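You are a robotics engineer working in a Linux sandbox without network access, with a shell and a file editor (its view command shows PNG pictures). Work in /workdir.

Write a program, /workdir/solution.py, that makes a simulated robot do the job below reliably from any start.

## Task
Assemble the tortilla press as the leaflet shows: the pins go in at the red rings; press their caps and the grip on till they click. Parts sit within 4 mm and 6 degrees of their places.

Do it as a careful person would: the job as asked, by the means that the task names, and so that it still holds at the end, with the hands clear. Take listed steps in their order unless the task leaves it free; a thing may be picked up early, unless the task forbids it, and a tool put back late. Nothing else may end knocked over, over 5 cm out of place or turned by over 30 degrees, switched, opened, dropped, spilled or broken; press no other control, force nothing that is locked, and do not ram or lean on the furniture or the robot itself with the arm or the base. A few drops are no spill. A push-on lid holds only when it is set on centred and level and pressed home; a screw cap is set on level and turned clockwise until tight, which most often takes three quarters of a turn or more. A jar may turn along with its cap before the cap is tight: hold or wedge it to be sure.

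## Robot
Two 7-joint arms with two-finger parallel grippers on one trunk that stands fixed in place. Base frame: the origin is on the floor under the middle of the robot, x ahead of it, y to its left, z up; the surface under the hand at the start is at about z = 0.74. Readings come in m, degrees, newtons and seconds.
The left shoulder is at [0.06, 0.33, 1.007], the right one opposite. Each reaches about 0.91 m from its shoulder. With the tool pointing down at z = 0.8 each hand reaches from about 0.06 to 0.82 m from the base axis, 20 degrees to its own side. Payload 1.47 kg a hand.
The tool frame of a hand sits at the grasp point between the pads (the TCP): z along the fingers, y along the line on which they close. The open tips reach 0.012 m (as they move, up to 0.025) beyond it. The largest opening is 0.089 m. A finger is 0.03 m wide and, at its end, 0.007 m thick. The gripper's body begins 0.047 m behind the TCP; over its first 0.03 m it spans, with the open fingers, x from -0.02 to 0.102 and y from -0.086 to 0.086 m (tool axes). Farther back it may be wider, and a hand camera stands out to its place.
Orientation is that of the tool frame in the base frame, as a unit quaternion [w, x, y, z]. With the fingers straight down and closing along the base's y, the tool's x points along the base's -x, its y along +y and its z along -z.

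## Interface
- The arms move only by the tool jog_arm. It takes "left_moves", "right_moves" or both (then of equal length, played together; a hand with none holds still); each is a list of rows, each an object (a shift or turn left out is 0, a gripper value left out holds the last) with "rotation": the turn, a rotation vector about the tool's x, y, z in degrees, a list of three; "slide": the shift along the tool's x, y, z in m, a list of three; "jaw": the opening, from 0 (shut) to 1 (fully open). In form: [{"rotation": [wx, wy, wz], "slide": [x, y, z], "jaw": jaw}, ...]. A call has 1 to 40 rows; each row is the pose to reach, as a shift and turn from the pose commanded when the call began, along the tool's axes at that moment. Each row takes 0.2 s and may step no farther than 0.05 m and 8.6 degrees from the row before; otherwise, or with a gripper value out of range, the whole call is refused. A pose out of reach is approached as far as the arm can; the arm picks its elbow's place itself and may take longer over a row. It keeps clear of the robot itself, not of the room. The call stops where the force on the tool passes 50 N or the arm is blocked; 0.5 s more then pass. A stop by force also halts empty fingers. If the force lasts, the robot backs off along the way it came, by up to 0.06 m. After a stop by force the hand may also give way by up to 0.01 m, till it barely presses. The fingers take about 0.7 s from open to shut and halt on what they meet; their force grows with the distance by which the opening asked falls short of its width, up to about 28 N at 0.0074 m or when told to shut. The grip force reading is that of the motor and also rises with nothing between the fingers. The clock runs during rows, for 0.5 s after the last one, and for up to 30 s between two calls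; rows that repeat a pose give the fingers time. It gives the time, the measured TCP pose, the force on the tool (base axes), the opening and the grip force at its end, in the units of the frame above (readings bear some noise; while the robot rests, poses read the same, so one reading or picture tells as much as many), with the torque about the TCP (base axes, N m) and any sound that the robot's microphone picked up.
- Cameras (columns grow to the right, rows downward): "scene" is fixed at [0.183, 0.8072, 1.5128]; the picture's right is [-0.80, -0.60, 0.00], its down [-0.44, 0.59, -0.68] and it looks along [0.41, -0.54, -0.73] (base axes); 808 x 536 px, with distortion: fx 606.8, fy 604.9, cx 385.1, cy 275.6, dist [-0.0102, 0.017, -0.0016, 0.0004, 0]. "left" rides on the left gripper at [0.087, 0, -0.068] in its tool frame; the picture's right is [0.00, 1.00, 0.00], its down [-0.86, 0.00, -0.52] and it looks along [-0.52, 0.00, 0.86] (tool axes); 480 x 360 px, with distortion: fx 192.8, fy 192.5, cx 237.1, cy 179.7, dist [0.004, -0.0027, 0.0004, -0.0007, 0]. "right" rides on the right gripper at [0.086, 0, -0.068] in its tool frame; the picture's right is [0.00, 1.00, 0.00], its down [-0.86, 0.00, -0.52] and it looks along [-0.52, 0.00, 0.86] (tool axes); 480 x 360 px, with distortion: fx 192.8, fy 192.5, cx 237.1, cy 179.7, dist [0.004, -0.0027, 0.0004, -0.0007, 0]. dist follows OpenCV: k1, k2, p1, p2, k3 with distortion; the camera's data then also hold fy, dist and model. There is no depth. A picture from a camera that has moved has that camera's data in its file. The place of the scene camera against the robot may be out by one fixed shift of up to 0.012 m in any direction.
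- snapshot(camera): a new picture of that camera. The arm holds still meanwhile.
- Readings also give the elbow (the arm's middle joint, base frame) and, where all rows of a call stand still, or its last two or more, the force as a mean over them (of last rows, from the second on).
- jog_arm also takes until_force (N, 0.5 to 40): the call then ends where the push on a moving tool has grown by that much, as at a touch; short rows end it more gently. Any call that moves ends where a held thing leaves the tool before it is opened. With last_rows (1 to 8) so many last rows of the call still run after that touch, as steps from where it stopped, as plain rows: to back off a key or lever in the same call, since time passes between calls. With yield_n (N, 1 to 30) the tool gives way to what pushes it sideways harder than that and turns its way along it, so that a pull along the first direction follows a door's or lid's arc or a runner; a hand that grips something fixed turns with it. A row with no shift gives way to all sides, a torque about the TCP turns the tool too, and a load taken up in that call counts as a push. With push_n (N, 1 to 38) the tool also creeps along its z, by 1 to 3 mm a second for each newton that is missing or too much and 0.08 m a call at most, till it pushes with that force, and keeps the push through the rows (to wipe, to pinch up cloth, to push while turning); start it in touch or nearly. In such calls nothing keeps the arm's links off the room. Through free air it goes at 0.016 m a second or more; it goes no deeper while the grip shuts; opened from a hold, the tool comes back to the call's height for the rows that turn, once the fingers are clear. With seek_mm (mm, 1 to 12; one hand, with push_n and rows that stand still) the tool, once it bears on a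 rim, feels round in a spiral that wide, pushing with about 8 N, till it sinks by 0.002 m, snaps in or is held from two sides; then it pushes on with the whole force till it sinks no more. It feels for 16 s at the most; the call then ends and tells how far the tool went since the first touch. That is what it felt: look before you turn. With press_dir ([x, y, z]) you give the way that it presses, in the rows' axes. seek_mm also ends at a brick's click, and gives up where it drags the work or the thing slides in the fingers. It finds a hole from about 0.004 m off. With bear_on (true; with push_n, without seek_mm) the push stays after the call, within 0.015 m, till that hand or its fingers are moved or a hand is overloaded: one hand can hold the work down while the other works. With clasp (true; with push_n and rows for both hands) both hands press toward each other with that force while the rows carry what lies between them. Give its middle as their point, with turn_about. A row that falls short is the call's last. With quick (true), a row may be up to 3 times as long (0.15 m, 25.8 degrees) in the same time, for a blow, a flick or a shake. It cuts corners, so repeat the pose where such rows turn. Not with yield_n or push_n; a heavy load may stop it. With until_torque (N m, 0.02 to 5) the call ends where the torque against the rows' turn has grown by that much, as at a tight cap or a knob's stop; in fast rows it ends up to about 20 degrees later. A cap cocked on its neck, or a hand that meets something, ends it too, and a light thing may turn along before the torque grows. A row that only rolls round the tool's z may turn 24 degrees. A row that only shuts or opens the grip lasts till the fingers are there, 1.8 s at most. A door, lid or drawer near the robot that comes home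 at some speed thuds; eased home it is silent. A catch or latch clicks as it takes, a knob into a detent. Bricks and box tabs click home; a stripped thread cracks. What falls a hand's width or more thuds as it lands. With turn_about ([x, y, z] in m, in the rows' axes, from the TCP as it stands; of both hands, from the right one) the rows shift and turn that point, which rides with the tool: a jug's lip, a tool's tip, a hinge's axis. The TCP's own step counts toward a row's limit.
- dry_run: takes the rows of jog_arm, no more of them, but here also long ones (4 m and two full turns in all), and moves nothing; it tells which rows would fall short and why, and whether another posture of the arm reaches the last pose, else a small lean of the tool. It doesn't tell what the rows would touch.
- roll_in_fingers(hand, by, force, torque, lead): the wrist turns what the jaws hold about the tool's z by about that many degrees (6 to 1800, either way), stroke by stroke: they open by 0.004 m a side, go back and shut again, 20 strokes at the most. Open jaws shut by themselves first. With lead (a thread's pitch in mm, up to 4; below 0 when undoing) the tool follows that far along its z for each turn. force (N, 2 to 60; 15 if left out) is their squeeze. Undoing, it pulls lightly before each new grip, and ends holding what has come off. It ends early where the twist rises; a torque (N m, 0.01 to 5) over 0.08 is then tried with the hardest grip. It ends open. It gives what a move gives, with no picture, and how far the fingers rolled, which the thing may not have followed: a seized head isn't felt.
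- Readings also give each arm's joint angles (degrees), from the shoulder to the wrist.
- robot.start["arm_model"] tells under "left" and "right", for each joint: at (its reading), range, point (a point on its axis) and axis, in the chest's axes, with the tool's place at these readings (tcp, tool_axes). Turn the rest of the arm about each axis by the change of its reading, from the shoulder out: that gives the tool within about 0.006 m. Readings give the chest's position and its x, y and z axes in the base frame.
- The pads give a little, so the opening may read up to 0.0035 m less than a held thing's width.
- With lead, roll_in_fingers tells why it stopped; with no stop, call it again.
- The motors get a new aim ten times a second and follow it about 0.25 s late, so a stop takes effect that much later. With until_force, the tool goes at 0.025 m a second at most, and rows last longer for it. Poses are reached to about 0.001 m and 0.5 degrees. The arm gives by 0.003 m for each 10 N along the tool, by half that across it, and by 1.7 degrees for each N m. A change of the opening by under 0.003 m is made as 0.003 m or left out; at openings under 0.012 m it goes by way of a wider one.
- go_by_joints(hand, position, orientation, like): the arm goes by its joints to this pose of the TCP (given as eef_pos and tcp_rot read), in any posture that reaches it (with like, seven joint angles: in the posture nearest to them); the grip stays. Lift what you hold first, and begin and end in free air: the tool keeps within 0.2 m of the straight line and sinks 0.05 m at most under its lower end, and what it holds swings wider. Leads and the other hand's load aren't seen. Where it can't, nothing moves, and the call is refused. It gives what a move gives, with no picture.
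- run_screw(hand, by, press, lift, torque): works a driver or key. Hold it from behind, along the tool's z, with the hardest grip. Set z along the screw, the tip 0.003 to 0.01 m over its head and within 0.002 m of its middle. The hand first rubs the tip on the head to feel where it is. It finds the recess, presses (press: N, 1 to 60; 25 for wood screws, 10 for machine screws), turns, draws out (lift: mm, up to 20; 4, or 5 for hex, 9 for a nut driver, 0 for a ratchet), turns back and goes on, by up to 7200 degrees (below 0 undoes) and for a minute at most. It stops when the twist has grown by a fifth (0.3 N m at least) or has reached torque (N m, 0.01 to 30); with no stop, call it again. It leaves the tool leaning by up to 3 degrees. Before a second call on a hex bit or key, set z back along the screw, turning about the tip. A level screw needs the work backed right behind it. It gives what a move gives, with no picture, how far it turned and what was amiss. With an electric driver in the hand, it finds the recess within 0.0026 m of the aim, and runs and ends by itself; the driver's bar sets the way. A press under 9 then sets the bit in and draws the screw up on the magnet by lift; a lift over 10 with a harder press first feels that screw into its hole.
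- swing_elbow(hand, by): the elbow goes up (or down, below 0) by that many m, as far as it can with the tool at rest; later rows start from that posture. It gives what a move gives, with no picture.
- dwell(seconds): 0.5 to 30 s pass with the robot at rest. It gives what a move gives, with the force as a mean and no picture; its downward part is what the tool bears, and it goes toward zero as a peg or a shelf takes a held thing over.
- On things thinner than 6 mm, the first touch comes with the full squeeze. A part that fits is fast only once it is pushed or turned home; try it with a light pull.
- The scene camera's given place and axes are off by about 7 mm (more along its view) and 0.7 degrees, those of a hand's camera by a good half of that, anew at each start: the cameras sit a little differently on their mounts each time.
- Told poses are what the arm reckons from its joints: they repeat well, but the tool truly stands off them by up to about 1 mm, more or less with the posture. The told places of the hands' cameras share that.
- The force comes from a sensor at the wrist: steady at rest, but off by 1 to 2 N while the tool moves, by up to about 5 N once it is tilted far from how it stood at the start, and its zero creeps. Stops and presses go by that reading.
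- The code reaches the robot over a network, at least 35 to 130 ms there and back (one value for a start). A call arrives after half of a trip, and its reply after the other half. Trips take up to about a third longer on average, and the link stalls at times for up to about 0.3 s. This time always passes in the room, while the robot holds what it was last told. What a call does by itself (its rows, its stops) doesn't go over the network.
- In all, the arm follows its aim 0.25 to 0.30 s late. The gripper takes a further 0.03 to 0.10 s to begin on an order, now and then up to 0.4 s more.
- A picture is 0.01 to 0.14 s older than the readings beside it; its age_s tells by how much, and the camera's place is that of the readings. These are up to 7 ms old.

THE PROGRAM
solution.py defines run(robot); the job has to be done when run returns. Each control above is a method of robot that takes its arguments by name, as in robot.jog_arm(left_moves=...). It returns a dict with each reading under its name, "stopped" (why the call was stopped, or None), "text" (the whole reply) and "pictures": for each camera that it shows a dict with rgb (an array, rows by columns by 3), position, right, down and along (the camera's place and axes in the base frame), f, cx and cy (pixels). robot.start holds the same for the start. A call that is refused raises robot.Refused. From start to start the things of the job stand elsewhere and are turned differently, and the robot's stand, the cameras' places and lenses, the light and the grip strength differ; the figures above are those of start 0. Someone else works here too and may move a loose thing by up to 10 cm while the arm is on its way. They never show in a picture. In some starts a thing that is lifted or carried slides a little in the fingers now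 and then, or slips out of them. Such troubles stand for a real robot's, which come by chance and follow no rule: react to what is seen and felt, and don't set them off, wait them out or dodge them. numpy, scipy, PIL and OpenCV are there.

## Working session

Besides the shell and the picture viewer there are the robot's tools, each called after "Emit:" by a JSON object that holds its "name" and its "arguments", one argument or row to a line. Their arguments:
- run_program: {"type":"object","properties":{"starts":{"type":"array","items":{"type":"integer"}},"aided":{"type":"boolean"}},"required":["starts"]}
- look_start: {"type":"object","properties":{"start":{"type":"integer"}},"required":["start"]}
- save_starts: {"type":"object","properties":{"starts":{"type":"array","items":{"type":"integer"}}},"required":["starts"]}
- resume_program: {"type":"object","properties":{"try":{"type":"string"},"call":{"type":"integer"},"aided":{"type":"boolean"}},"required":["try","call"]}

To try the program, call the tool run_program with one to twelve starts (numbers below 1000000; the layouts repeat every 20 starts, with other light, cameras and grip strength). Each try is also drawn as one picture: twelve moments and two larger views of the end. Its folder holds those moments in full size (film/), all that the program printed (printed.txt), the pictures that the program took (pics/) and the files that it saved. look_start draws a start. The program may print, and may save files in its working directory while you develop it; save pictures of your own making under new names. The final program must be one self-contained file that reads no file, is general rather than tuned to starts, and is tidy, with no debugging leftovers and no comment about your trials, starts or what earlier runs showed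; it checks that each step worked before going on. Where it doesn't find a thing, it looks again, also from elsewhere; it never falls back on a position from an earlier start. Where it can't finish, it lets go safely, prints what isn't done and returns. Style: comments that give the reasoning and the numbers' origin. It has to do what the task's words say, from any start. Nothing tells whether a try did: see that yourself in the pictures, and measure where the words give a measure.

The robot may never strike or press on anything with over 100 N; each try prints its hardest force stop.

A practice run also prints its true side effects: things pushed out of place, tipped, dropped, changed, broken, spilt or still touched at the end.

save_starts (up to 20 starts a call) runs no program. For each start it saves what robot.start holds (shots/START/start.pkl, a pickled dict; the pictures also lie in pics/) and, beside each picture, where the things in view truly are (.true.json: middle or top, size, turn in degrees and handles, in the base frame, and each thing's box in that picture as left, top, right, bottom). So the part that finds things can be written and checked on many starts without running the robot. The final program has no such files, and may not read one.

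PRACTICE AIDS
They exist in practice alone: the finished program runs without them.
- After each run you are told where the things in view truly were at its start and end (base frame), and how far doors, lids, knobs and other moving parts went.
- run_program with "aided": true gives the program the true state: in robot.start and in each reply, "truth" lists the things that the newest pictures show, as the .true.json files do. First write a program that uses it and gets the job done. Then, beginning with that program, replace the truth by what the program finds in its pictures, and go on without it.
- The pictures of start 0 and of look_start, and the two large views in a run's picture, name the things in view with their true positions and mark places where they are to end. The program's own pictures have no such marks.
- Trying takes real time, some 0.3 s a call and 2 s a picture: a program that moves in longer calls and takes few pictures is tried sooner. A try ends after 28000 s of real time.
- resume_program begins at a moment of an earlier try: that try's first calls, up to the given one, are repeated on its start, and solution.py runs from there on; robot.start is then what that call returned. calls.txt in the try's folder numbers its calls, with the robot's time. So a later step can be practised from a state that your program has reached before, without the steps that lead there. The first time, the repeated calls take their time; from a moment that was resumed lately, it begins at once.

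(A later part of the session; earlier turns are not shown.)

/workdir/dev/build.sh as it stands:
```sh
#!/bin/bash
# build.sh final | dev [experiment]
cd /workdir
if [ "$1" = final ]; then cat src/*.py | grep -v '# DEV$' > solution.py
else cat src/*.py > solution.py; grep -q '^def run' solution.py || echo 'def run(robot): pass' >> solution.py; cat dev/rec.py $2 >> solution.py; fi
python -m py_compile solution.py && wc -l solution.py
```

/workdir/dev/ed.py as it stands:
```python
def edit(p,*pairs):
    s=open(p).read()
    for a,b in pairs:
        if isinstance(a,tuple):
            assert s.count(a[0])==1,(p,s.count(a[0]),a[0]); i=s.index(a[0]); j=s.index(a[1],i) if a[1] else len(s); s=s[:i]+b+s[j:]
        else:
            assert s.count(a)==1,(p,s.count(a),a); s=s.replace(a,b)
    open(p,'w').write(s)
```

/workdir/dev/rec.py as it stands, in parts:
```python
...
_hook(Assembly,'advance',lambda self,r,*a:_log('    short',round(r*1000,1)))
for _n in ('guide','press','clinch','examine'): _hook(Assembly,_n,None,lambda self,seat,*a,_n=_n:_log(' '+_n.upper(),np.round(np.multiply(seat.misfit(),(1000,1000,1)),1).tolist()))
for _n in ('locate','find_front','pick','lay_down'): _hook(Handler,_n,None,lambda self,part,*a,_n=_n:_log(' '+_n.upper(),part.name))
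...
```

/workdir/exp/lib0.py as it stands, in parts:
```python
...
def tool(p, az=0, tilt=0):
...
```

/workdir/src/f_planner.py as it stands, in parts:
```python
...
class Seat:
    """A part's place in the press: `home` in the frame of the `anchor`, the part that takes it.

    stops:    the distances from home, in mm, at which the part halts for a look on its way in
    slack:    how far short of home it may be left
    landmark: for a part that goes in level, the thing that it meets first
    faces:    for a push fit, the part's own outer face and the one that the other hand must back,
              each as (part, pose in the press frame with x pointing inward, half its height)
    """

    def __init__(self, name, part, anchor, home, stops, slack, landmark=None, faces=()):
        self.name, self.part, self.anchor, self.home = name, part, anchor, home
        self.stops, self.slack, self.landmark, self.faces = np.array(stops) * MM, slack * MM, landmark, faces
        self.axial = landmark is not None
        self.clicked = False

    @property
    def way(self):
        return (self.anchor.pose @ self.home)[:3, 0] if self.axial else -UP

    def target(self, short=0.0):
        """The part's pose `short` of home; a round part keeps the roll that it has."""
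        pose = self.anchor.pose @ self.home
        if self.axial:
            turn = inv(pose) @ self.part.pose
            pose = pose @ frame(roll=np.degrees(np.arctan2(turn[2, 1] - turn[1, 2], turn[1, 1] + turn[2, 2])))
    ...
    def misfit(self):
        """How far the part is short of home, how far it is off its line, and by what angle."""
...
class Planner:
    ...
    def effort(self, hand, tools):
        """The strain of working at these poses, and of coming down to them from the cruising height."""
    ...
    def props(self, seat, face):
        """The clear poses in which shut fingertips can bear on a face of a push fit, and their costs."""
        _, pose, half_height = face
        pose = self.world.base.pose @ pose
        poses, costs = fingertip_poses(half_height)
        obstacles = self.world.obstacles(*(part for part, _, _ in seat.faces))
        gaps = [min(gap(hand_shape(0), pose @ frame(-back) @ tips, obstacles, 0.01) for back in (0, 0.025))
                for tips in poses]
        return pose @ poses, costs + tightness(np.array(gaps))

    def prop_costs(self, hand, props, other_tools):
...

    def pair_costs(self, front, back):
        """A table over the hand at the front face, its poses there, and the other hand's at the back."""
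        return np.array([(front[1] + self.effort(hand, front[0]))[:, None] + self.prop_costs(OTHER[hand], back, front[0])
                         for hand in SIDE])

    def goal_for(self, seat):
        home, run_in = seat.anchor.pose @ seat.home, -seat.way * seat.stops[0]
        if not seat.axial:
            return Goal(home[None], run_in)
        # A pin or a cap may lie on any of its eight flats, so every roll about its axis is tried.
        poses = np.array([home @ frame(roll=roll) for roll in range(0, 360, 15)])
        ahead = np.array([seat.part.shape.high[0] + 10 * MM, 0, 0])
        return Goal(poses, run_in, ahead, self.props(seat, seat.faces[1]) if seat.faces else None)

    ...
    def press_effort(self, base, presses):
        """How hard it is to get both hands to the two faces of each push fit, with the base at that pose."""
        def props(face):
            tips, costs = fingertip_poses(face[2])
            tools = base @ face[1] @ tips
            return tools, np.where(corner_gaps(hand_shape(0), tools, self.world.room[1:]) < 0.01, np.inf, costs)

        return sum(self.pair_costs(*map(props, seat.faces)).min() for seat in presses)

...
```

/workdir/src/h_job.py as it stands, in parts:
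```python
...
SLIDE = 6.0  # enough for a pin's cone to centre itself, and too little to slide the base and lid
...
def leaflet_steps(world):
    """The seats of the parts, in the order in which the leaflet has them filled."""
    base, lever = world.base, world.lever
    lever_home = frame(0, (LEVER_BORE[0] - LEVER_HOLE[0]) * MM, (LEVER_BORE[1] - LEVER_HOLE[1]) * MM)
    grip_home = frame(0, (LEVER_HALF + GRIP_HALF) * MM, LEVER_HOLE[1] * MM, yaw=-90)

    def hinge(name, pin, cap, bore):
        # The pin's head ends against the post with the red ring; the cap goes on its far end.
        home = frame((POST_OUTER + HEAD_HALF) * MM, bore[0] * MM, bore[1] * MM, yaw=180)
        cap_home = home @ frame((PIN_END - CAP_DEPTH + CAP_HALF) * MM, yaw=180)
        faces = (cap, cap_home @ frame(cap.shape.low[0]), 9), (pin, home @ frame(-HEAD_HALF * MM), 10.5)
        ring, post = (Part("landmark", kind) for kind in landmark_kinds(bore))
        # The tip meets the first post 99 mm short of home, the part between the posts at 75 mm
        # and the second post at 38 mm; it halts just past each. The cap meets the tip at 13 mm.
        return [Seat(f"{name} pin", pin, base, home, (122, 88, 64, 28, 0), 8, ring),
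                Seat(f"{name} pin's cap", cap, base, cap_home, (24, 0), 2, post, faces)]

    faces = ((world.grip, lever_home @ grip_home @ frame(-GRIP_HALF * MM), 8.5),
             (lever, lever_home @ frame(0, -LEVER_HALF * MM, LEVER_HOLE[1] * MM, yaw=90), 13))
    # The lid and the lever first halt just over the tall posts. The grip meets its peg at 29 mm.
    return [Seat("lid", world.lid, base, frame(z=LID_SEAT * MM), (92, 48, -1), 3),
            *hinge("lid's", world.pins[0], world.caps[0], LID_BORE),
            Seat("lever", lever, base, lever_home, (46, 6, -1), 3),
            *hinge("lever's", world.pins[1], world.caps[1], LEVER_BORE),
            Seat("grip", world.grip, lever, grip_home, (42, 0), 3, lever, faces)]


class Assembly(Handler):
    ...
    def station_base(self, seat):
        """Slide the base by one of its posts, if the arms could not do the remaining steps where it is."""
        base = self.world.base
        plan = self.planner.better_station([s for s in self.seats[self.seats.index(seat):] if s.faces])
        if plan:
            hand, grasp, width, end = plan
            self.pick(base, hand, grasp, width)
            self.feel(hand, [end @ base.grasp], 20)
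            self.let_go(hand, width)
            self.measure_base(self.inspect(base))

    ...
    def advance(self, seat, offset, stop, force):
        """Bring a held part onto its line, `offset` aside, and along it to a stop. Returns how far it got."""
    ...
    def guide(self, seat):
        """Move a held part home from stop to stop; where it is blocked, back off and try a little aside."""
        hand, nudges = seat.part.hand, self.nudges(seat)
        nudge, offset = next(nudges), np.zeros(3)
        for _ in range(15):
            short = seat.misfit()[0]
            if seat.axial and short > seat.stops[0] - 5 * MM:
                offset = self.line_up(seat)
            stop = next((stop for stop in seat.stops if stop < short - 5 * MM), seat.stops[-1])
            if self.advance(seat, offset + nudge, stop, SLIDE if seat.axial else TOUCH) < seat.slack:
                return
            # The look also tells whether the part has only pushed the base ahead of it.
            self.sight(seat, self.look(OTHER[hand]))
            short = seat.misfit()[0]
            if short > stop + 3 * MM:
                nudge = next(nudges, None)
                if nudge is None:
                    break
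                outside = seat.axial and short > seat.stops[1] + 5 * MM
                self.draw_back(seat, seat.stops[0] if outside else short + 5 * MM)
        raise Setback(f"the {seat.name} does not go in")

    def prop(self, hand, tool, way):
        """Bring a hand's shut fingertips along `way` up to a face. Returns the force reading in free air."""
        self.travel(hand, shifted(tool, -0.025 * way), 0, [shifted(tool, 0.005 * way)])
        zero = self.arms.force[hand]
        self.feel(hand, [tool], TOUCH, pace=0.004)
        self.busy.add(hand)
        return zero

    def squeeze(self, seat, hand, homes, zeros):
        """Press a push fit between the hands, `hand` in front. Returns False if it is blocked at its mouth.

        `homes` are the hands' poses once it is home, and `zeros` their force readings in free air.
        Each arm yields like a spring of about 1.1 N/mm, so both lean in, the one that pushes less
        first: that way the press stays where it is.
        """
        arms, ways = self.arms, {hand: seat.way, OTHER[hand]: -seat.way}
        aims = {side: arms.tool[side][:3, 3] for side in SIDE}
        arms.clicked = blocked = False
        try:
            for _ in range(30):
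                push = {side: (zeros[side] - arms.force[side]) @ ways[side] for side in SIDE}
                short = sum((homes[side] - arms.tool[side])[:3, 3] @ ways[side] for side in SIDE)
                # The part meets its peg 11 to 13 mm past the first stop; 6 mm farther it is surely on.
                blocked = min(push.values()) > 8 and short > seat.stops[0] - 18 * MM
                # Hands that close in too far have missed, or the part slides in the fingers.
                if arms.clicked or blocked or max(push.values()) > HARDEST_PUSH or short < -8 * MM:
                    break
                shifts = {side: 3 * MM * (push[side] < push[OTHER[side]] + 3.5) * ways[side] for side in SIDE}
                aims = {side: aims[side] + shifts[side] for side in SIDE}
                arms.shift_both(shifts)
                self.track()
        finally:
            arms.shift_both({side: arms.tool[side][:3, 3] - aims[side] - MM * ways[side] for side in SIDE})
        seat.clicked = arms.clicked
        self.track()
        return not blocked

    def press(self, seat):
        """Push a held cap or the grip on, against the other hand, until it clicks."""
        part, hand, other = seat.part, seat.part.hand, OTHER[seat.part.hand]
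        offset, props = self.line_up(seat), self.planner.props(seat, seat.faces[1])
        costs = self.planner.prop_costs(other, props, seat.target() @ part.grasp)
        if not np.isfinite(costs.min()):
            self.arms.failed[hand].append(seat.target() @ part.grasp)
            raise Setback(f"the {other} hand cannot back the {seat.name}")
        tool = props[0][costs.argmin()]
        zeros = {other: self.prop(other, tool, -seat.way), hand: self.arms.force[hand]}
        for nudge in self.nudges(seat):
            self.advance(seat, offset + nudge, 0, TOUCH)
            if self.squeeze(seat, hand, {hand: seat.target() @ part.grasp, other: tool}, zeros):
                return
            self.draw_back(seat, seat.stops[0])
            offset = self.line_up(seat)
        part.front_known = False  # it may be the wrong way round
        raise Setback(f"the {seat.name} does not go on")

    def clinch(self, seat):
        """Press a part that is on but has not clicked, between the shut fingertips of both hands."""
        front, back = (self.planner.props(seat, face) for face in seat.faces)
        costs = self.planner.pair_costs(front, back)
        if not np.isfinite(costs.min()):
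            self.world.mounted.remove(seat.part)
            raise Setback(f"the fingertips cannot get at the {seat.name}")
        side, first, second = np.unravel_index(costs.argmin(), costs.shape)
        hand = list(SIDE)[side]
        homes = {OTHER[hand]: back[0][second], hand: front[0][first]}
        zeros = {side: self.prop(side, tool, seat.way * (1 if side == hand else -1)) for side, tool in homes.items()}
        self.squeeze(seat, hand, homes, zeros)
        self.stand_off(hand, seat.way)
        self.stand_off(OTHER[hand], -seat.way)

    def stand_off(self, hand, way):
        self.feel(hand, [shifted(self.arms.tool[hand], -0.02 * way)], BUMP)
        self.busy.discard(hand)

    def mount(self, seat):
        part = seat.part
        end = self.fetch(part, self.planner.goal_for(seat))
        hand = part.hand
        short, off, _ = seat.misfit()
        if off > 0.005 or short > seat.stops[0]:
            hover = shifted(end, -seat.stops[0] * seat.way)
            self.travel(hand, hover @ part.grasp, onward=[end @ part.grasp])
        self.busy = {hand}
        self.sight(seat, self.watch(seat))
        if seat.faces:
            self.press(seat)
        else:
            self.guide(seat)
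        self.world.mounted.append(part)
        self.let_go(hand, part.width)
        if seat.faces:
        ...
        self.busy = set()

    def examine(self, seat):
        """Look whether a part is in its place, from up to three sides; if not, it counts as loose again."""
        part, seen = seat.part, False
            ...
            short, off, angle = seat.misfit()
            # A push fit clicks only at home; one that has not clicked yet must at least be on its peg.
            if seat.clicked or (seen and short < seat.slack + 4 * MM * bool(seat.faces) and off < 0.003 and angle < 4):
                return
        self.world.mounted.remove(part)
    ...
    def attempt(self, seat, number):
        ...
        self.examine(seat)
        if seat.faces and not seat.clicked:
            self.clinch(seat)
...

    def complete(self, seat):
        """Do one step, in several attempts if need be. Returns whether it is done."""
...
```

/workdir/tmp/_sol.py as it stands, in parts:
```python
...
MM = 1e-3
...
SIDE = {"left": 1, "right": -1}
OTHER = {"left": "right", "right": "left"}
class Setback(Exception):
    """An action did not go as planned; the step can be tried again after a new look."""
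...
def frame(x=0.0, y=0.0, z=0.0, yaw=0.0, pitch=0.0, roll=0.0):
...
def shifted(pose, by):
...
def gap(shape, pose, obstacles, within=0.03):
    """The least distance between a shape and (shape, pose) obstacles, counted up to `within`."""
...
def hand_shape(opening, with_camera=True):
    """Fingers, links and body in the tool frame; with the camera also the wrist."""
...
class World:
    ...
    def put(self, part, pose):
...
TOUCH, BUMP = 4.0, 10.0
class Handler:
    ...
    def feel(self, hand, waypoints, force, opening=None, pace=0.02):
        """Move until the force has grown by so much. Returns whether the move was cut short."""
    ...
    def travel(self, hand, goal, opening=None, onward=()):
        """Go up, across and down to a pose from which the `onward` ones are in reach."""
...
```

View /workdir/tmp/a.png

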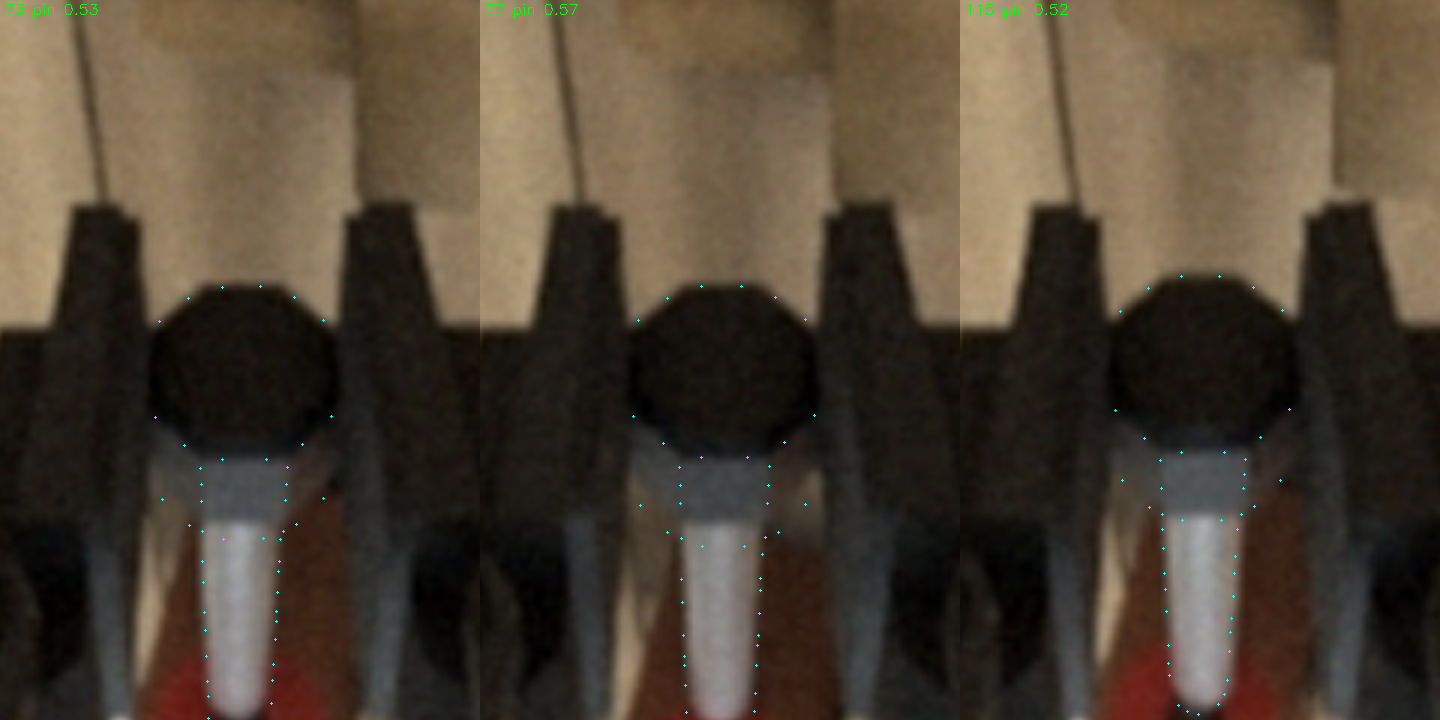

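```bash
cd /workdir && python - <<'EOF'
import sys; sys.path.insert(0,'dev')
from ed import edit
edit('src/f_planner.py',
(('    slack:    how far','    @property\n    def way'),'''    nearly:   from how far short of home the fingertips can push it the rest of the way
    landmark: for a part that goes in level, the thing that it meets first
    faces:    its outer face and, for a push fit, the one that the other hand must back, each as
              (part, pose in the press frame with x pointing inward, half its height)
    """

    def __init__(self, name, part, anchor, home, stops, nearly=3, landmark=None, faces=()):
        self.name, self.part, self.anchor, self.home = name, part, anchor, home
        self.stops, self.nearly, self.landmark, self.faces = np.array(stops) * MM, nearly * MM, landmark, faces
        self.axial, self.snaps, self.clicked = landmark is not None, len(faces) == 2, False
        self.lead_in = self.nearly + 17 * MM  # where the fingertips start

    @property
    def done(self):
        """A push fit clicks only at home; for the rest, 3 mm leave a margin to the task's 4."""
        return self.clicked if self.snaps else self.misfit()[0] < 3 * MM

'''),
('''        gaps = [min(gap(hand_shape(0), pose @ frame(-back) @ tips, obstacles, 0.01) for back in (0, 0.025))
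''','''        gaps = [min(gap(hand_shape(0), pose @ frame(-back) @ tips, obstacles, 0.01) for back in (0, seat.lead_in))
'''),
('self.props(seat, seat.faces[1]) if seat.faces else None','self.props(seat, seat.faces[1]) if seat.snaps else None'),
(('    def pair_costs','    def goal_for'),'''    def tip_costs(self, front, back=None):
        """A table over the hand at the front face, its poses there, and the other hand's at the back."""
        costs = np.array([front[1] + self.effort(hand, front[0]) for hand in SIDE])
        if back is None:
            return costs
        return costs[..., None] + [self.prop_costs(OTHER[hand], back, front[0]) for hand in SIDE]

'''),
('self.pair_costs(*map','self.tip_costs(*map'),
)
edit('src/h_job.py',
('(122, 88, 64, 28, 0), 8, ring)','(122, 88, 64, 28, 0), 34, ring, faces[1:])'),
('(24, 0), 2, post, faces)','(24, 0), 6, post, faces)'),
('(92, 48, -1), 3)','(92, 48, -1))'),('(46, 6, -1), 3)','(46, 6, -1))'),('(42, 0), 3, lever','(42, 0), 8, lever'),
('self.seats[self.seats.index(seat):] if s.faces]','self.seats[self.seats.index(seat):] if s.snaps]'),
('''            if self.advance(seat, offset + nudge, stop, SLIDE if seat.axial else TOUCH) < seat.slack:
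                return
''','''            short = self.advance(seat, offset + nudge, stop, SLIDE if seat.axial else TOUCH)
            # A pin that is through both posts binds only because the hand holds it so stiffly.
            if short < seat.nearly and stop == seat.stops[-1]:
                return
'''),
('''            if short > stop + 3 * MM:
''','''            if short > max(stop + 3 * MM, seat.nearly):
'''),
('''            stop = next((stop for stop in seat.stops if stop < short - 5 * MM), seat.stops[-1])
''','''            stop = next((stop for stop in seat.stops if stop < short - 6 * MM), seat.stops[-1])
'''),
(('    def prop(self','    def squeeze'),'''    def prop(self, seat, hand, tool, way):
        """Bring a hand's shut fingertips along `way` up to a face. Returns the force reading in free air."""
        self.travel(hand, shifted(tool, -seat.lead_in * way), 0, [shifted(tool, 0.005 * way)])
        zero = self.arms.force[hand]
        self.feel(hand, [tool], TOUCH if seat.snaps else SLIDE, pace=0.004)
        self.busy.add(hand)
        return zero

'''),
('self.prop(other, tool, -seat.way)','self.prop(seat, other, tool, -seat.way)'),
(('    def clinch(self','    def stand_off'),'''    def finish(self, seat):
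        """Push a part that is nearly home the rest of the way with shut fingertips, a push fit from both ends."""
        props = [self.planner.props(seat, face) for face in seat.faces]
        costs = self.planner.tip_costs(*props)
        if not np.isfinite(costs.min()):
            self.world.mounted.remove(seat.part)
            raise Setback("the fingertips cannot get at it")
        side, *choices = np.unravel_index(costs.argmin(), costs.shape)
        hand = list(SIDE)[side]
        ways = {hand: seat.way, OTHER[hand]: -seat.way}
        homes = {side: poses[k] for side, (poses, _), k in zip(ways, props, choices)}
        zeros = {side: self.prop(seat, side, homes[side], ways[side]) for side in reversed(homes)}
        if seat.snaps:
            self.squeeze(seat, hand, homes, zeros)
        self.world.put(seat.part, seat.target((homes[hand] - self.arms.tool[hand])[:3, 3] @ seat.way))
        for side in homes:
            self.stand_off(side, ways[side])

'''),
('''        if seat.faces:
            self.press(seat)''','''        if seat.snaps:
            self.press(seat)'''),
('''        if seat.faces:
            self.stand_off''','''        if seat.snaps:
            self.stand_off'''),
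('''"""Look whether a part is in its place, from up to three sides; if not, it counts as loose again."""''',
 '''"""Look from up to three sides whether a part is home or nearly; if not, it counts as loose again."""'''),
('''            # A push fit clicks only at home; one that has not clicked yet must at least be on its peg.
            if seat.clicked or (seen and short < seat.slack + 4 * MM * bool(seat.faces) and off < 0.003 and angle < 4):
''','''            if seat.clicked or (seen and short < seat.nearly and off < 0.003 and angle < 4):
'''),
(('''        if seat.faces and not seat.clicked:''','    def complete'),'''        if not seat.done:
            self.finish(seat)
            self.examine(seat)
        if not seat.done:
            raise Setback("it is not quite home")

'''),
)
EOF
sed -i "s/'clinch'/'finish'/" dev/rec.py; dev/build.sh dev && python dev/t11.py 005_start3[2579] 010
```

```text
2139 solution.py
005_start32 15s 60 74 62 58 54 57 68 70 room3 
005_start35 17s 53 60 72 65 62 61 80 73 room3 
005_start37 15s 62 64 73 51 61 57 72 82 room3 
005_start39 15s 55 69 70 65 52 52 72 74 room3 
010_start20 13s 59 56 74 59 61 56 87 80 room3 
010_start21 13s 66 83 62 60 56 52 78 65 room3 
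010_start22 17s 59 64 73 68 50 48 86 74 room3 
010_start23 19s 66 72 81 55 55 53 67 75 room3 
010_start25 18s 49 68 75 81 57 58 64 70 room3 
010_start26 15s 68 59 76 33 61 60 76 78 room3 
010_start28 14s 65 62 63 86 66 53 82 68 room3 
010_start30 18s 53 57 61 61 55 49 75 74 room3 
```

```bash
cd /workdir && wc -l src/*.py solution.py && cat dev/build.sh && ls runs | tail -20 && cat tmp/layouts.txt
```

```text
   211 src/a_geometry.py
   174 src/b_parts.py
   413 src/c_vision.py
   180 src/d_world.py
   153 src/e_arms.py
   280 src/f_planner.py
   308 src/g_handler.py
   350 src/h_job.py
  2139 solution.py
  4208 total
#!/bin/bash
# build.sh final | dev [experiment]
cd /workdir
if [ "$1" = final ]; then cat src/*.py | grep -v '# DEV$' > solution.py
else cat src/*.py > solution.py; grep -q '^def run' solution.py || echo 'def run(robot): pass' >> solution.py; cat dev/rec.py $2 >> solution.py; fi
python -m py_compile solution.py && wc -l solution.py
005_start37
005_start39
006_start23
006_start28
007_start23
007_start28
008_start23
008_start28
009_start20
009_start21
009_start23
009_start28
010_start20
010_start21
010_start22
010_start23
010_start25
010_start26
010_start28
010_start30
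--- 0 [0.4547, 0.2541, 1.0607] [0.4366, -0.154, 1.0094] [0.183  0.8072 1.5128] (536, 808, 3) (360, 480, 3) 192.8
   end cap [0.538, -0.118, 0.751] [0.021, 0.021, 0.02] -14.0 90
   end cap [0.556, -0.019, 0.751] [0.021, 0.021, 0.02] 39.0 90
   hinge pin [0.436, -0.091, 0.76] [0.021, 0.021, 0.116] -94.0 90
   hinge pin [0.49, -0.095, 0.76] [0.021, 0.021, 0.116] -94.0 90
   lever grip [0.673, 0.001, 0.752] [0.025, 0.025, 0.07] -65.0 90
   pin rest [0.463, -0.088, 0.75] [0.06, 0.084, 0.021] -94.0 0
   press base [0.634, 0.201, 0.796] [0.19, 0.274, 0.111] -89.0 0
   press lever [0.732, 0.071, 0.754] [0.036, 0.028, 0.223] -90.0 90
   press lid [0.585, 0.478, 0.763] [0.19, 0.23, 0.047] -24.0 0
--- 1 [0.4363, 0.1546, 1.012] [0.4228, -0.1897, 1.0314] [0.0326 0.714  1.3729] (536, 808, 3) (360, 480, 3) 192.8
   end cap [0.606, -0.226, 0.751] [0.021, 0.021, 0.02] 29.0 90
   end cap [0.657, -0.133, 0.751] [0.021, 0.021, 0.02] 40.0 90
   hinge pin [0.467, -0.182, 0.76] [0.021, 0.021, 0.116] -108.0 90
   hinge pin [0.518, -0.199, 0.76] [0.021, 0.021, 0.116] -108.0 90
   lever grip [0.73, -0.128, 0.752] [0.025, 0.025, 0.07] -93.0 90
   pin rest [0.494, -0.186, 0.75] [0.06, 0.084, 0.021] -108.0 0
   press base [0.558, 0.111, 0.796] [0.19, 0.274, 0.111] 83.0 0
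   press lever [0.584, -0.052, 0.754] [0.036, 0.028, 0.223] -89.0 90
   press lid [0.643, 0.384, 0.763] [0.19, 0.23, 0.047] -18.0 0
--- 2 [0.4296, 0.1718, 1.0638] [0.4437, -0.1323, 1.0547] [0.1297 0.7075 1.5361] (536, 808, 3) (360, 480, 3) 192.8
   end cap [0.703, -0.077, 0.751] [0.021, 0.021, 0.02] 8.0 90
   end cap [0.844, -0.135, 0.751] [0.021, 0.021, 0.02] 21.0 90
   hinge pin [0.507, -0.082, 0.76] [0.021, 0.021, 0.116] -103.0 90
   hinge pin [0.56, -0.094, 0.76] [0.021, 0.021, 0.116] -103.0 90
   lever grip [0.64, -0.1, 0.752] [0.025, 0.025, 0.07] -63.0 90
   pin rest [0.534, -0.083, 0.75] [0.06, 0.084, 0.021] -103.0 0
   press base [0.601, 0.152, 0.796] [0.19, 0.274, 0.111] -96.0 0
   press lever [0.659, 0.005, 0.754] [0.036, 0.028, 0.223] -90.0 90
   press lid [0.651, 0.418, 0.763] [0.19, 0.23, 0.047] 61.0 0
--- 3 [0.3867, 0.0641, 1.0838] [0.4061, -0.2222, 1.0939] [0.1143 0.5598 1.5924] (536, 808, 3) (360, 480, 3) 192.8
   end cap [0.704, -0.269, 0.751] [0.021, 0.021, 0.02] 0.0 90
   end cap [0.731, -0.208, 0.751] [0.021, 0.021, 0.02] 40.0 90
   hinge pin [0.475, -0.19, 0.76] [0.021, 0.021, 0.116] -87.0 90
   hinge pin [0.529, -0.188, 0.76] [0.021, 0.021, 0.116] -87.0 90
   lever grip [0.597, -0.058, 0.752] [0.025, 0.025, 0.07] -82.0 90
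   pin rest [0.502, -0.184, 0.75] [0.06, 0.084, 0.021] -87.0 0
   press base [0.584, 0.074, 0.796] [0.19, 0.274, 0.111] -91.0 0
   press lever [0.674, -0.118, 0.754] [0.036, 0.028, 0.223] -94.0 90
   press lid [0.586, 0.352, 0.763] [0.19, 0.23, 0.047] -112.0 0
--- 4 [0.422, 0.1909, 1.0537] [0.3525, -0.1713, 1.0967] [0.0236 0.768  1.3959] (536, 808, 3) (360, 480, 3) 192.8
   end cap [0.604, -0.09, 0.751] [0.021, 0.021, 0.02] 14.0 90
   end cap [0.662, -0.193, 0.751] [0.021, 0.021, 0.02] -16.0 90
   hinge pin [0.454, -0.125, 0.76] [0.021, 0.021, 0.116] -81.0 90
   hinge pin [0.508, -0.116, 0.76] [0.021, 0.021, 0.116] -81.0 90
   lever grip [0.69, -0.084, 0.752] [0.025, 0.025, 0.07] -110.0 90
   pin rest [0.48, -0.116, 0.75] [0.06, 0.084, 0.021] -81.0 0
   press base [0.557, 0.158, 0.796] [0.19, 0.274, 0.111] -87.0 0
   press lever [0.668, 0.004, 0.754] [0.036, 0.028, 0.223] -94.0 90
   press lid [0.584, 0.439, 0.763] [0.19, 0.23, 0.047] -55.0 0
--- 5 [0.4463, 0.2879, 1.0432] [0.4867, -0.1163, 0.9983] [0.2242 0.8487 1.5015] (536, 808, 3) (360, 480, 3) 192.8
   end cap [0.645, 0.006, 0.751] [0.021, 0.021, 0.02] 42.0 90
   end cap [0.662, -0.075, 0.751] [0.021, 0.021, 0.02] 3.0 90
   hinge pin [0.498, 0.012, 0.76] [0.021, 0.021, 0.116] -95.0 90
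   hinge pin [0.552, 0.008, 0.76] [0.021, 0.021, 0.116] -95.0 90
   lever grip [0.803, 0.012, 0.752] [0.025, 0.025, 0.07] -114.0 90
   pin rest [0.525, 0.015, 0.75] [0.06, 0.084, 0.021] -95.0 0
   press base [0.608, 0.303, 0.796] [0.19, 0.274, 0.111] -80.0 0
   press lever [0.749, 0.113, 0.754] [0.036, 0.028, 0.223] -94.0 90
   press lid [0.574, 0.57, 0.763] [0.19, 0.23, 0.047] 1.0 0
--- 6 [0.3666, 0.1386, 1.0778] [0.3685, -0.1328, 1.0853] [0.1495 0.8784 1.39  ] (536, 808, 3) (360, 480, 3) 192.8
   end cap [0.583, -0.093, 0.751] [0.021, 0.021, 0.02] 28.0 90
   end cap [0.726, -0.171, 0.751] [0.021, 0.021, 0.02] 13.0 90
   hinge pin [0.528, -0.168, 0.76] [0.021, 0.021, 0.116] -104.0 90
   hinge pin [0.58, -0.181, 0.76] [0.021, 0.021, 0.116] -104.0 90
   lever grip [0.766, -0.111, 0.752] [0.025, 0.025, 0.07] -84.0 90
   pin rest [0.556, -0.17, 0.75] [0.06, 0.084, 0.021] -104.0 0
   press base [0.639, 0.146, 0.796] [0.19, 0.274, 0.111] -86.0 0
   press lever [0.625, -0.001, 0.754] [0.036, 0.028, 0.223] -86.0 90
   press lid [0.626, 0.448, 0.763] [0.19, 0.23, 0.047] 146.0 0
--- 7 [0.4483, 0.2453, 1.0313] [0.4232, -0.1866, 1.0598] [0.1359 0.8439 1.4781] (536, 808, 3) (360, 480, 3) 192.8
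   end cap [0.606, -0.142, 0.751] [0.021, 0.021, 0.02] -17.0 90
   end cap [0.705, -0.144, 0.751] [0.021, 0.021, 0.02] 9.0 90
   hinge pin [0.479, -0.1, 0.76] [0.021, 0.021, 0.116] -74.0 90
   hinge pin [0.531, -0.086, 0.76] [0.021, 0.021, 0.116] -74.0 90
   lever grip [0.771, -0.044, 0.752] [0.025, 0.025, 0.07] -87.0 90
   pin rest [0.503, -0.088, 0.75] [0.06, 0.084, 0.021] -74.0 0
   press base [0.606, 0.204, 0.796] [0.19, 0.274, 0.111] -94.0 0
   press lever [0.717, 0.041, 0.754] [0.036, 0.028, 0.223] -80.0 90
   press lid [0.627, 0.501, 0.763] [0.19, 0.23, 0.047] -19.0 0
--- 8 [0.3792, 0.0972, 1.0884] [0.4923, -0.2566, 1.0167] [0.2933 0.815  1.4371] (536, 808, 3) (360, 480, 3) 192.8
   end cap [0.544, -0.206, 0.751] [0.021, 0.021, 0.02] -21.0 90
   end cap [0.596, -0.159, 0.751] [0.021, 0.021, 0.02] 34.0 90
   hinge pin [0.422, -0.184, 0.76] [0.021, 0.021, 0.116] -104.0 90
   hinge pin [0.474, -0.197, 0.76] [0.021, 0.021, 0.116] -104.0 90
   lever grip [0.682, -0.136, 0.752] [0.025, 0.025, 0.07] -107.0 90
   pin rest [0.449, -0.185, 0.75] [0.06, 0.084, 0.021] -104.0 0
   press base [0.519, 0.132, 0.796] [0.19, 0.274, 0.111] -178.0 0
   press lever [0.612, -0.051, 0.754] [0.036, 0.028, 0.223] -94.0 90
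   press lid [0.538, 0.407, 0.763] [0.19, 0.23, 0.047] -179.0 0
--- 9 [0.4239, 0.1857, 1.0449] [0.3605, -0.1519, 1.0878] [0.174  0.697  1.5445] (536, 808, 3) (360, 480, 3) 192.8
   end cap [0.548, -0.054, 0.751] [0.021, 0.021, 0.02] 33.0 90
   end cap [0.657, -0.18, 0.751] [0.021, 0.021, 0.02] 40.0 90
   hinge pin [0.459, -0.168, 0.76] [0.021, 0.021, 0.116] -80.0 90
   hinge pin [0.512, -0.158, 0.76] [0.021, 0.021, 0.116] -80.0 90
   lever grip [0.642, -0.11, 0.752] [0.025, 0.025, 0.07] -99.0 90
   pin rest [0.485, -0.158, 0.75] [0.06, 0.084, 0.021] -80.0 0
   press base [0.599, 0.154, 0.796] [0.19, 0.274, 0.111] -87.0 0
   press lever [0.528, 0.001, 0.754] [0.036, 0.028, 0.223] -92.0 90
   press lid [0.548, 0.435, 0.763] [0.19, 0.23, 0.047] 154.0 0
--- 10 [0.4384, 0.1504, 1.0351] [0.3594, -0.1561, 1.0848] [0.0354 0.6893 1.4278] (536, 808, 3) (360, 480, 3) 192.8
   end cap [0.68, -0.166, 0.751] [0.021, 0.021, 0.02] -3.0 90
   end cap [0.781, -0.158, 0.751] [0.021, 0.021, 0.02] 4.0 90
   hinge pin [0.47, -0.19, 0.76] [0.021, 0.021, 0.116] -103.0 90
   hinge pin [0.522, -0.202, 0.76] [0.021, 0.021, 0.116] -103.0 90
   lever grip [0.597, -0.128, 0.752] [0.025, 0.025, 0.07] -95.0 90
   pin rest [0.497, -0.191, 0.75] [0.06, 0.084, 0.021] -103.0 0
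   press base [0.611, 0.138, 0.796] [0.19, 0.274, 0.111] -91.0 0
   press lever [0.636, -0.062, 0.754] [0.036, 0.028, 0.223] -87.0 90
   press lid [0.616, 0.41, 0.763] [0.19, 0.23, 0.047] 130.0 0
--- 11 [0.4031, 0.2276, 1.0918] [0.4232, -0.1861, 1.0812] [ 0.0731 -0.3264  1.5283] (536, 808, 3) (360, 480, 3) 192.8
   end cap [0.597, -0.178, 0.751] [0.021, 0.021, 0.02] 9.0 90
   end cap [0.642, -0.074, 0.751] [0.021, 0.021, 0.02] 49.0 90
   hinge pin [0.468, -0.185, 0.76] [0.021, 0.021, 0.116] -57.0 90
   hinge pin [0.514, -0.156, 0.76] [0.021, 0.021, 0.116] -57.0 90
   lever grip [0.743, -0.078, 0.752] [0.025, 0.025, 0.07] -56.0 90
   pin rest [0.488, -0.166, 0.75] [0.06, 0.084, 0.021] -57.0 0
   press base [0.604, 0.168, 0.796] [0.19, 0.274, 0.111] -83.0 0
   press lever [0.548, 0.002, 0.754] [0.036, 0.028, 0.223] -98.0 90
   press lid [0.581, 0.457, 0.763] [0.19, 0.23, 0.047] 83.0 0
--- 12 [0.4438, 0.1306, 1.0182] [0.3939, -0.2428, 1.0679] [0.2005 1.1421 1.5456] (536, 808, 3) (360, 480, 3) 192.8
   end cap [0.697, -0.245, 0.751] [0.021, 0.021, 0.02] -16.0 90
   end cap [0.699, -0.116, 0.751] [0.021, 0.021, 0.02] -19.0 90
   hinge pin [0.531, -0.214, 0.76] [0.021, 0.021, 0.116] -95.0 90
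   hinge pin [0.584, -0.218, 0.76] [0.021, 0.021, 0.116] -95.0 90
   lever grip [0.844, -0.078, 0.752] [0.025, 0.025, 0.07] -80.0 90
   pin rest [0.558, -0.211, 0.75] [0.06, 0.084, 0.021] -95.0 0
   press base [0.594, 0.098, 0.796] [0.19, 0.274, 0.111] -91.0 0
   press lever [0.674, -0.066, 0.754] [0.036, 0.028, 0.223] -90.0 90
   press lid [0.618, 0.39, 0.763] [0.19, 0.23, 0.047] 133.0 0
--- 13 [0.3534, 0.1684, 1.0974] [0.4389, -0.1466, 1.0056] [0.1037 1.0895 1.6962] (536, 808, 3) (360, 480, 3) 192.8
   end cap [0.597, -0.074, 0.751] [0.021, 0.021, 0.02] 14.0 90
   end cap [0.634, -0.14, 0.751] [0.021, 0.021, 0.02] -18.0 90
   hinge pin [0.475, -0.101, 0.76] [0.021, 0.021, 0.116] -103.0 90
   hinge pin [0.528, -0.113, 0.76] [0.021, 0.021, 0.116] -103.0 90
   lever grip [0.694, -0.083, 0.752] [0.025, 0.025, 0.07] -118.0 90
   pin rest [0.503, -0.102, 0.75] [0.06, 0.084, 0.021] -103.0 0
   press base [0.63, 0.173, 0.796] [0.19, 0.274, 0.111] -105.0 0
   press lever [0.675, -0.009, 0.754] [0.036, 0.028, 0.223] -85.0 90
   press lid [0.559, 0.465, 0.763] [0.19, 0.23, 0.047] 38.0 0
--- 14 [0.4246, 0.1848, 1.0227] [0.4239, -0.1857, 1.0324] [0.1707 0.845  1.3784] (536, 808, 3) (360, 480, 3) 192.8
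   end cap [0.624, -0.061, 0.751] [0.021, 0.021, 0.02] 19.0 90
   end cap [0.633, -0.2, 0.751] [0.021, 0.021, 0.02] 19.0 90
   hinge pin [0.494, -0.093, 0.76] [0.021, 0.021, 0.116] -95.0 90
   hinge pin [0.548, -0.097, 0.76] [0.021, 0.021, 0.116] -95.0 90
   lever grip [0.702, -0.069, 0.752] [0.025, 0.025, 0.07] -105.0 90
   pin rest [0.521, -0.09, 0.75] [0.06, 0.084, 0.021] -95.0 0
   press base [0.616, 0.18, 0.796] [0.19, 0.274, 0.111] 84.0 0
   press lever [0.727, 0.01, 0.754] [0.036, 0.028, 0.223] -86.0 90
   press lid [0.596, 0.444, 0.763] [0.19, 0.23, 0.047] -94.0 0
--- 15 [0.4554, 0.2362, 1.0942] [0.3748, -0.1122, 1.0676] [0.2542 1.2347 1.5765] (536, 808, 3) (360, 480, 3) 192.8
   end cap [0.602, -0.156, 0.751] [0.021, 0.021, 0.02] 10.0 90
   end cap [0.775, -0.142, 0.751] [0.021, 0.021, 0.02] -19.0 90
   hinge pin [0.462, -0.098, 0.76] [0.021, 0.021, 0.116] -126.0 90
   hinge pin [0.506, -0.13, 0.76] [0.021, 0.021, 0.116] -126.0 90
   lever grip [0.625, -0.093, 0.752] [0.025, 0.025, 0.07] -65.0 90
   pin rest [0.487, -0.11, 0.75] [0.06, 0.084, 0.021] -126.0 0
   press base [0.612, 0.175, 0.796] [0.19, 0.274, 0.111] -77.0 0
   press lever [0.719, 0.009, 0.754] [0.036, 0.028, 0.223] -93.0 90
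   press lid [0.595, 0.473, 0.763] [0.19, 0.23, 0.047] 99.0 0
--- 16 [0.4136, 0.2079, 1.0732] [0.4374, -0.1513, 1.0028] [0.3902 0.9485 1.4197] (536, 808, 3) (360, 480, 3) 192.8
   end cap [0.549, -0.188, 0.751] [0.021, 0.021, 0.02] 3.0 90
   end cap [0.61, -0.092, 0.751] [0.021, 0.021, 0.02] 28.0 90
   hinge pin [0.431, -0.151, 0.76] [0.021, 0.021, 0.116] -67.0 90
   hinge pin [0.48, -0.129, 0.76] [0.021, 0.021, 0.116] -67.0 90
   lever grip [0.747, -0.085, 0.752] [0.025, 0.025, 0.07] -114.0 90
   pin rest [0.453, -0.135, 0.75] [0.06, 0.084, 0.021] -67.0 0
   press base [0.601, 0.182, 0.796] [0.19, 0.274, 0.111] -93.0 0
   press lever [0.637, -0.016, 0.754] [0.036, 0.028, 0.223] -87.0 90
   press lid [0.527, 0.45, 0.763] [0.19, 0.23, 0.047] -11.0 0
--- 17 [0.3629, 0.1478, 1.0914] [0.4168, -0.2004, 1.0607] [0.1378 1.0087 1.7346] (536, 808, 3) (360, 480, 3) 192.8
   end cap [0.662, -0.054, 0.751] [0.021, 0.021, 0.02] 10.0 90
   end cap [0.669, -0.166, 0.751] [0.021, 0.021, 0.02] 34.0 90
   hinge pin [0.527, -0.109, 0.76] [0.021, 0.021, 0.116] -112.0 90
   hinge pin [0.577, -0.129, 0.76] [0.021, 0.021, 0.116] -112.0 90
   lever grip [0.818, -0.035, 0.752] [0.025, 0.025, 0.07] -86.0 90
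   pin rest [0.553, -0.115, 0.75] [0.06, 0.084, 0.021] -112.0 0
   press base [0.659, 0.172, 0.796] [0.19, 0.274, 0.111] -86.0 0
   press lever [0.635, 0.016, 0.754] [0.036, 0.028, 0.223] -87.0 90
   press lid [0.604, 0.44, 0.763] [0.19, 0.23, 0.047] -132.0 0
--- 18 [0.425, 0.1829, 1.0575] [0.486, -0.2381, 1.0107] [0.4225 0.9687 1.4011] (536, 808, 3) (360, 480, 3) 192.8
   end cap [0.639, -0.129, 0.751] [0.021, 0.021, 0.02] -25.0 90
   end cap [0.663, -0.182, 0.751] [0.021, 0.021, 0.02] 13.0 90
   hinge pin [0.519, -0.131, 0.76] [0.021, 0.021, 0.116] -115.0 90
   hinge pin [0.568, -0.154, 0.76] [0.021, 0.021, 0.116] -115.0 90
   lever grip [0.829, 0.045, 0.752] [0.025, 0.025, 0.07] -64.0 90
   pin rest [0.546, -0.138, 0.75] [0.06, 0.084, 0.021] -115.0 0
   press base [0.631, 0.155, 0.796] [0.19, 0.274, 0.111] -94.0 0
   press lever [0.634, -0.012, 0.754] [0.036, 0.028, 0.223] -97.0 90
   press lid [0.618, 0.438, 0.763] [0.19, 0.23, 0.047] -1.0 0
--- 19 [0.4256, 0.1808, 1.0728] [0.3927, -0.2447, 1.0705] [0.2789 1.0573 1.7546] (536, 808, 3) (360, 480, 3) 192.8
   end cap [0.571, -0.238, 0.751] [0.021, 0.021, 0.02] 26.0 90
   end cap [0.621, -0.251, 0.751] [0.021, 0.021, 0.02] 42.0 90
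   hinge pin [0.533, -0.151, 0.76] [0.021, 0.021, 0.116] -84.0 90
   hinge pin [0.586, -0.145, 0.76] [0.021, 0.021, 0.116] -84.0 90
   lever grip [0.673, -0.139, 0.752] [0.025, 0.025, 0.07] -77.0 90
   pin rest [0.559, -0.143, 0.75] [0.06, 0.084, 0.021] -84.0 0
   press base [0.66, 0.096, 0.796] [0.19, 0.274, 0.111] -91.0 0
   press lever [0.649, -0.045, 0.754] [0.036, 0.028, 0.223] -92.0 90
   press lid [0.606, 0.394, 0.763] [0.19, 0.23, 0.047] -59.0 0
```

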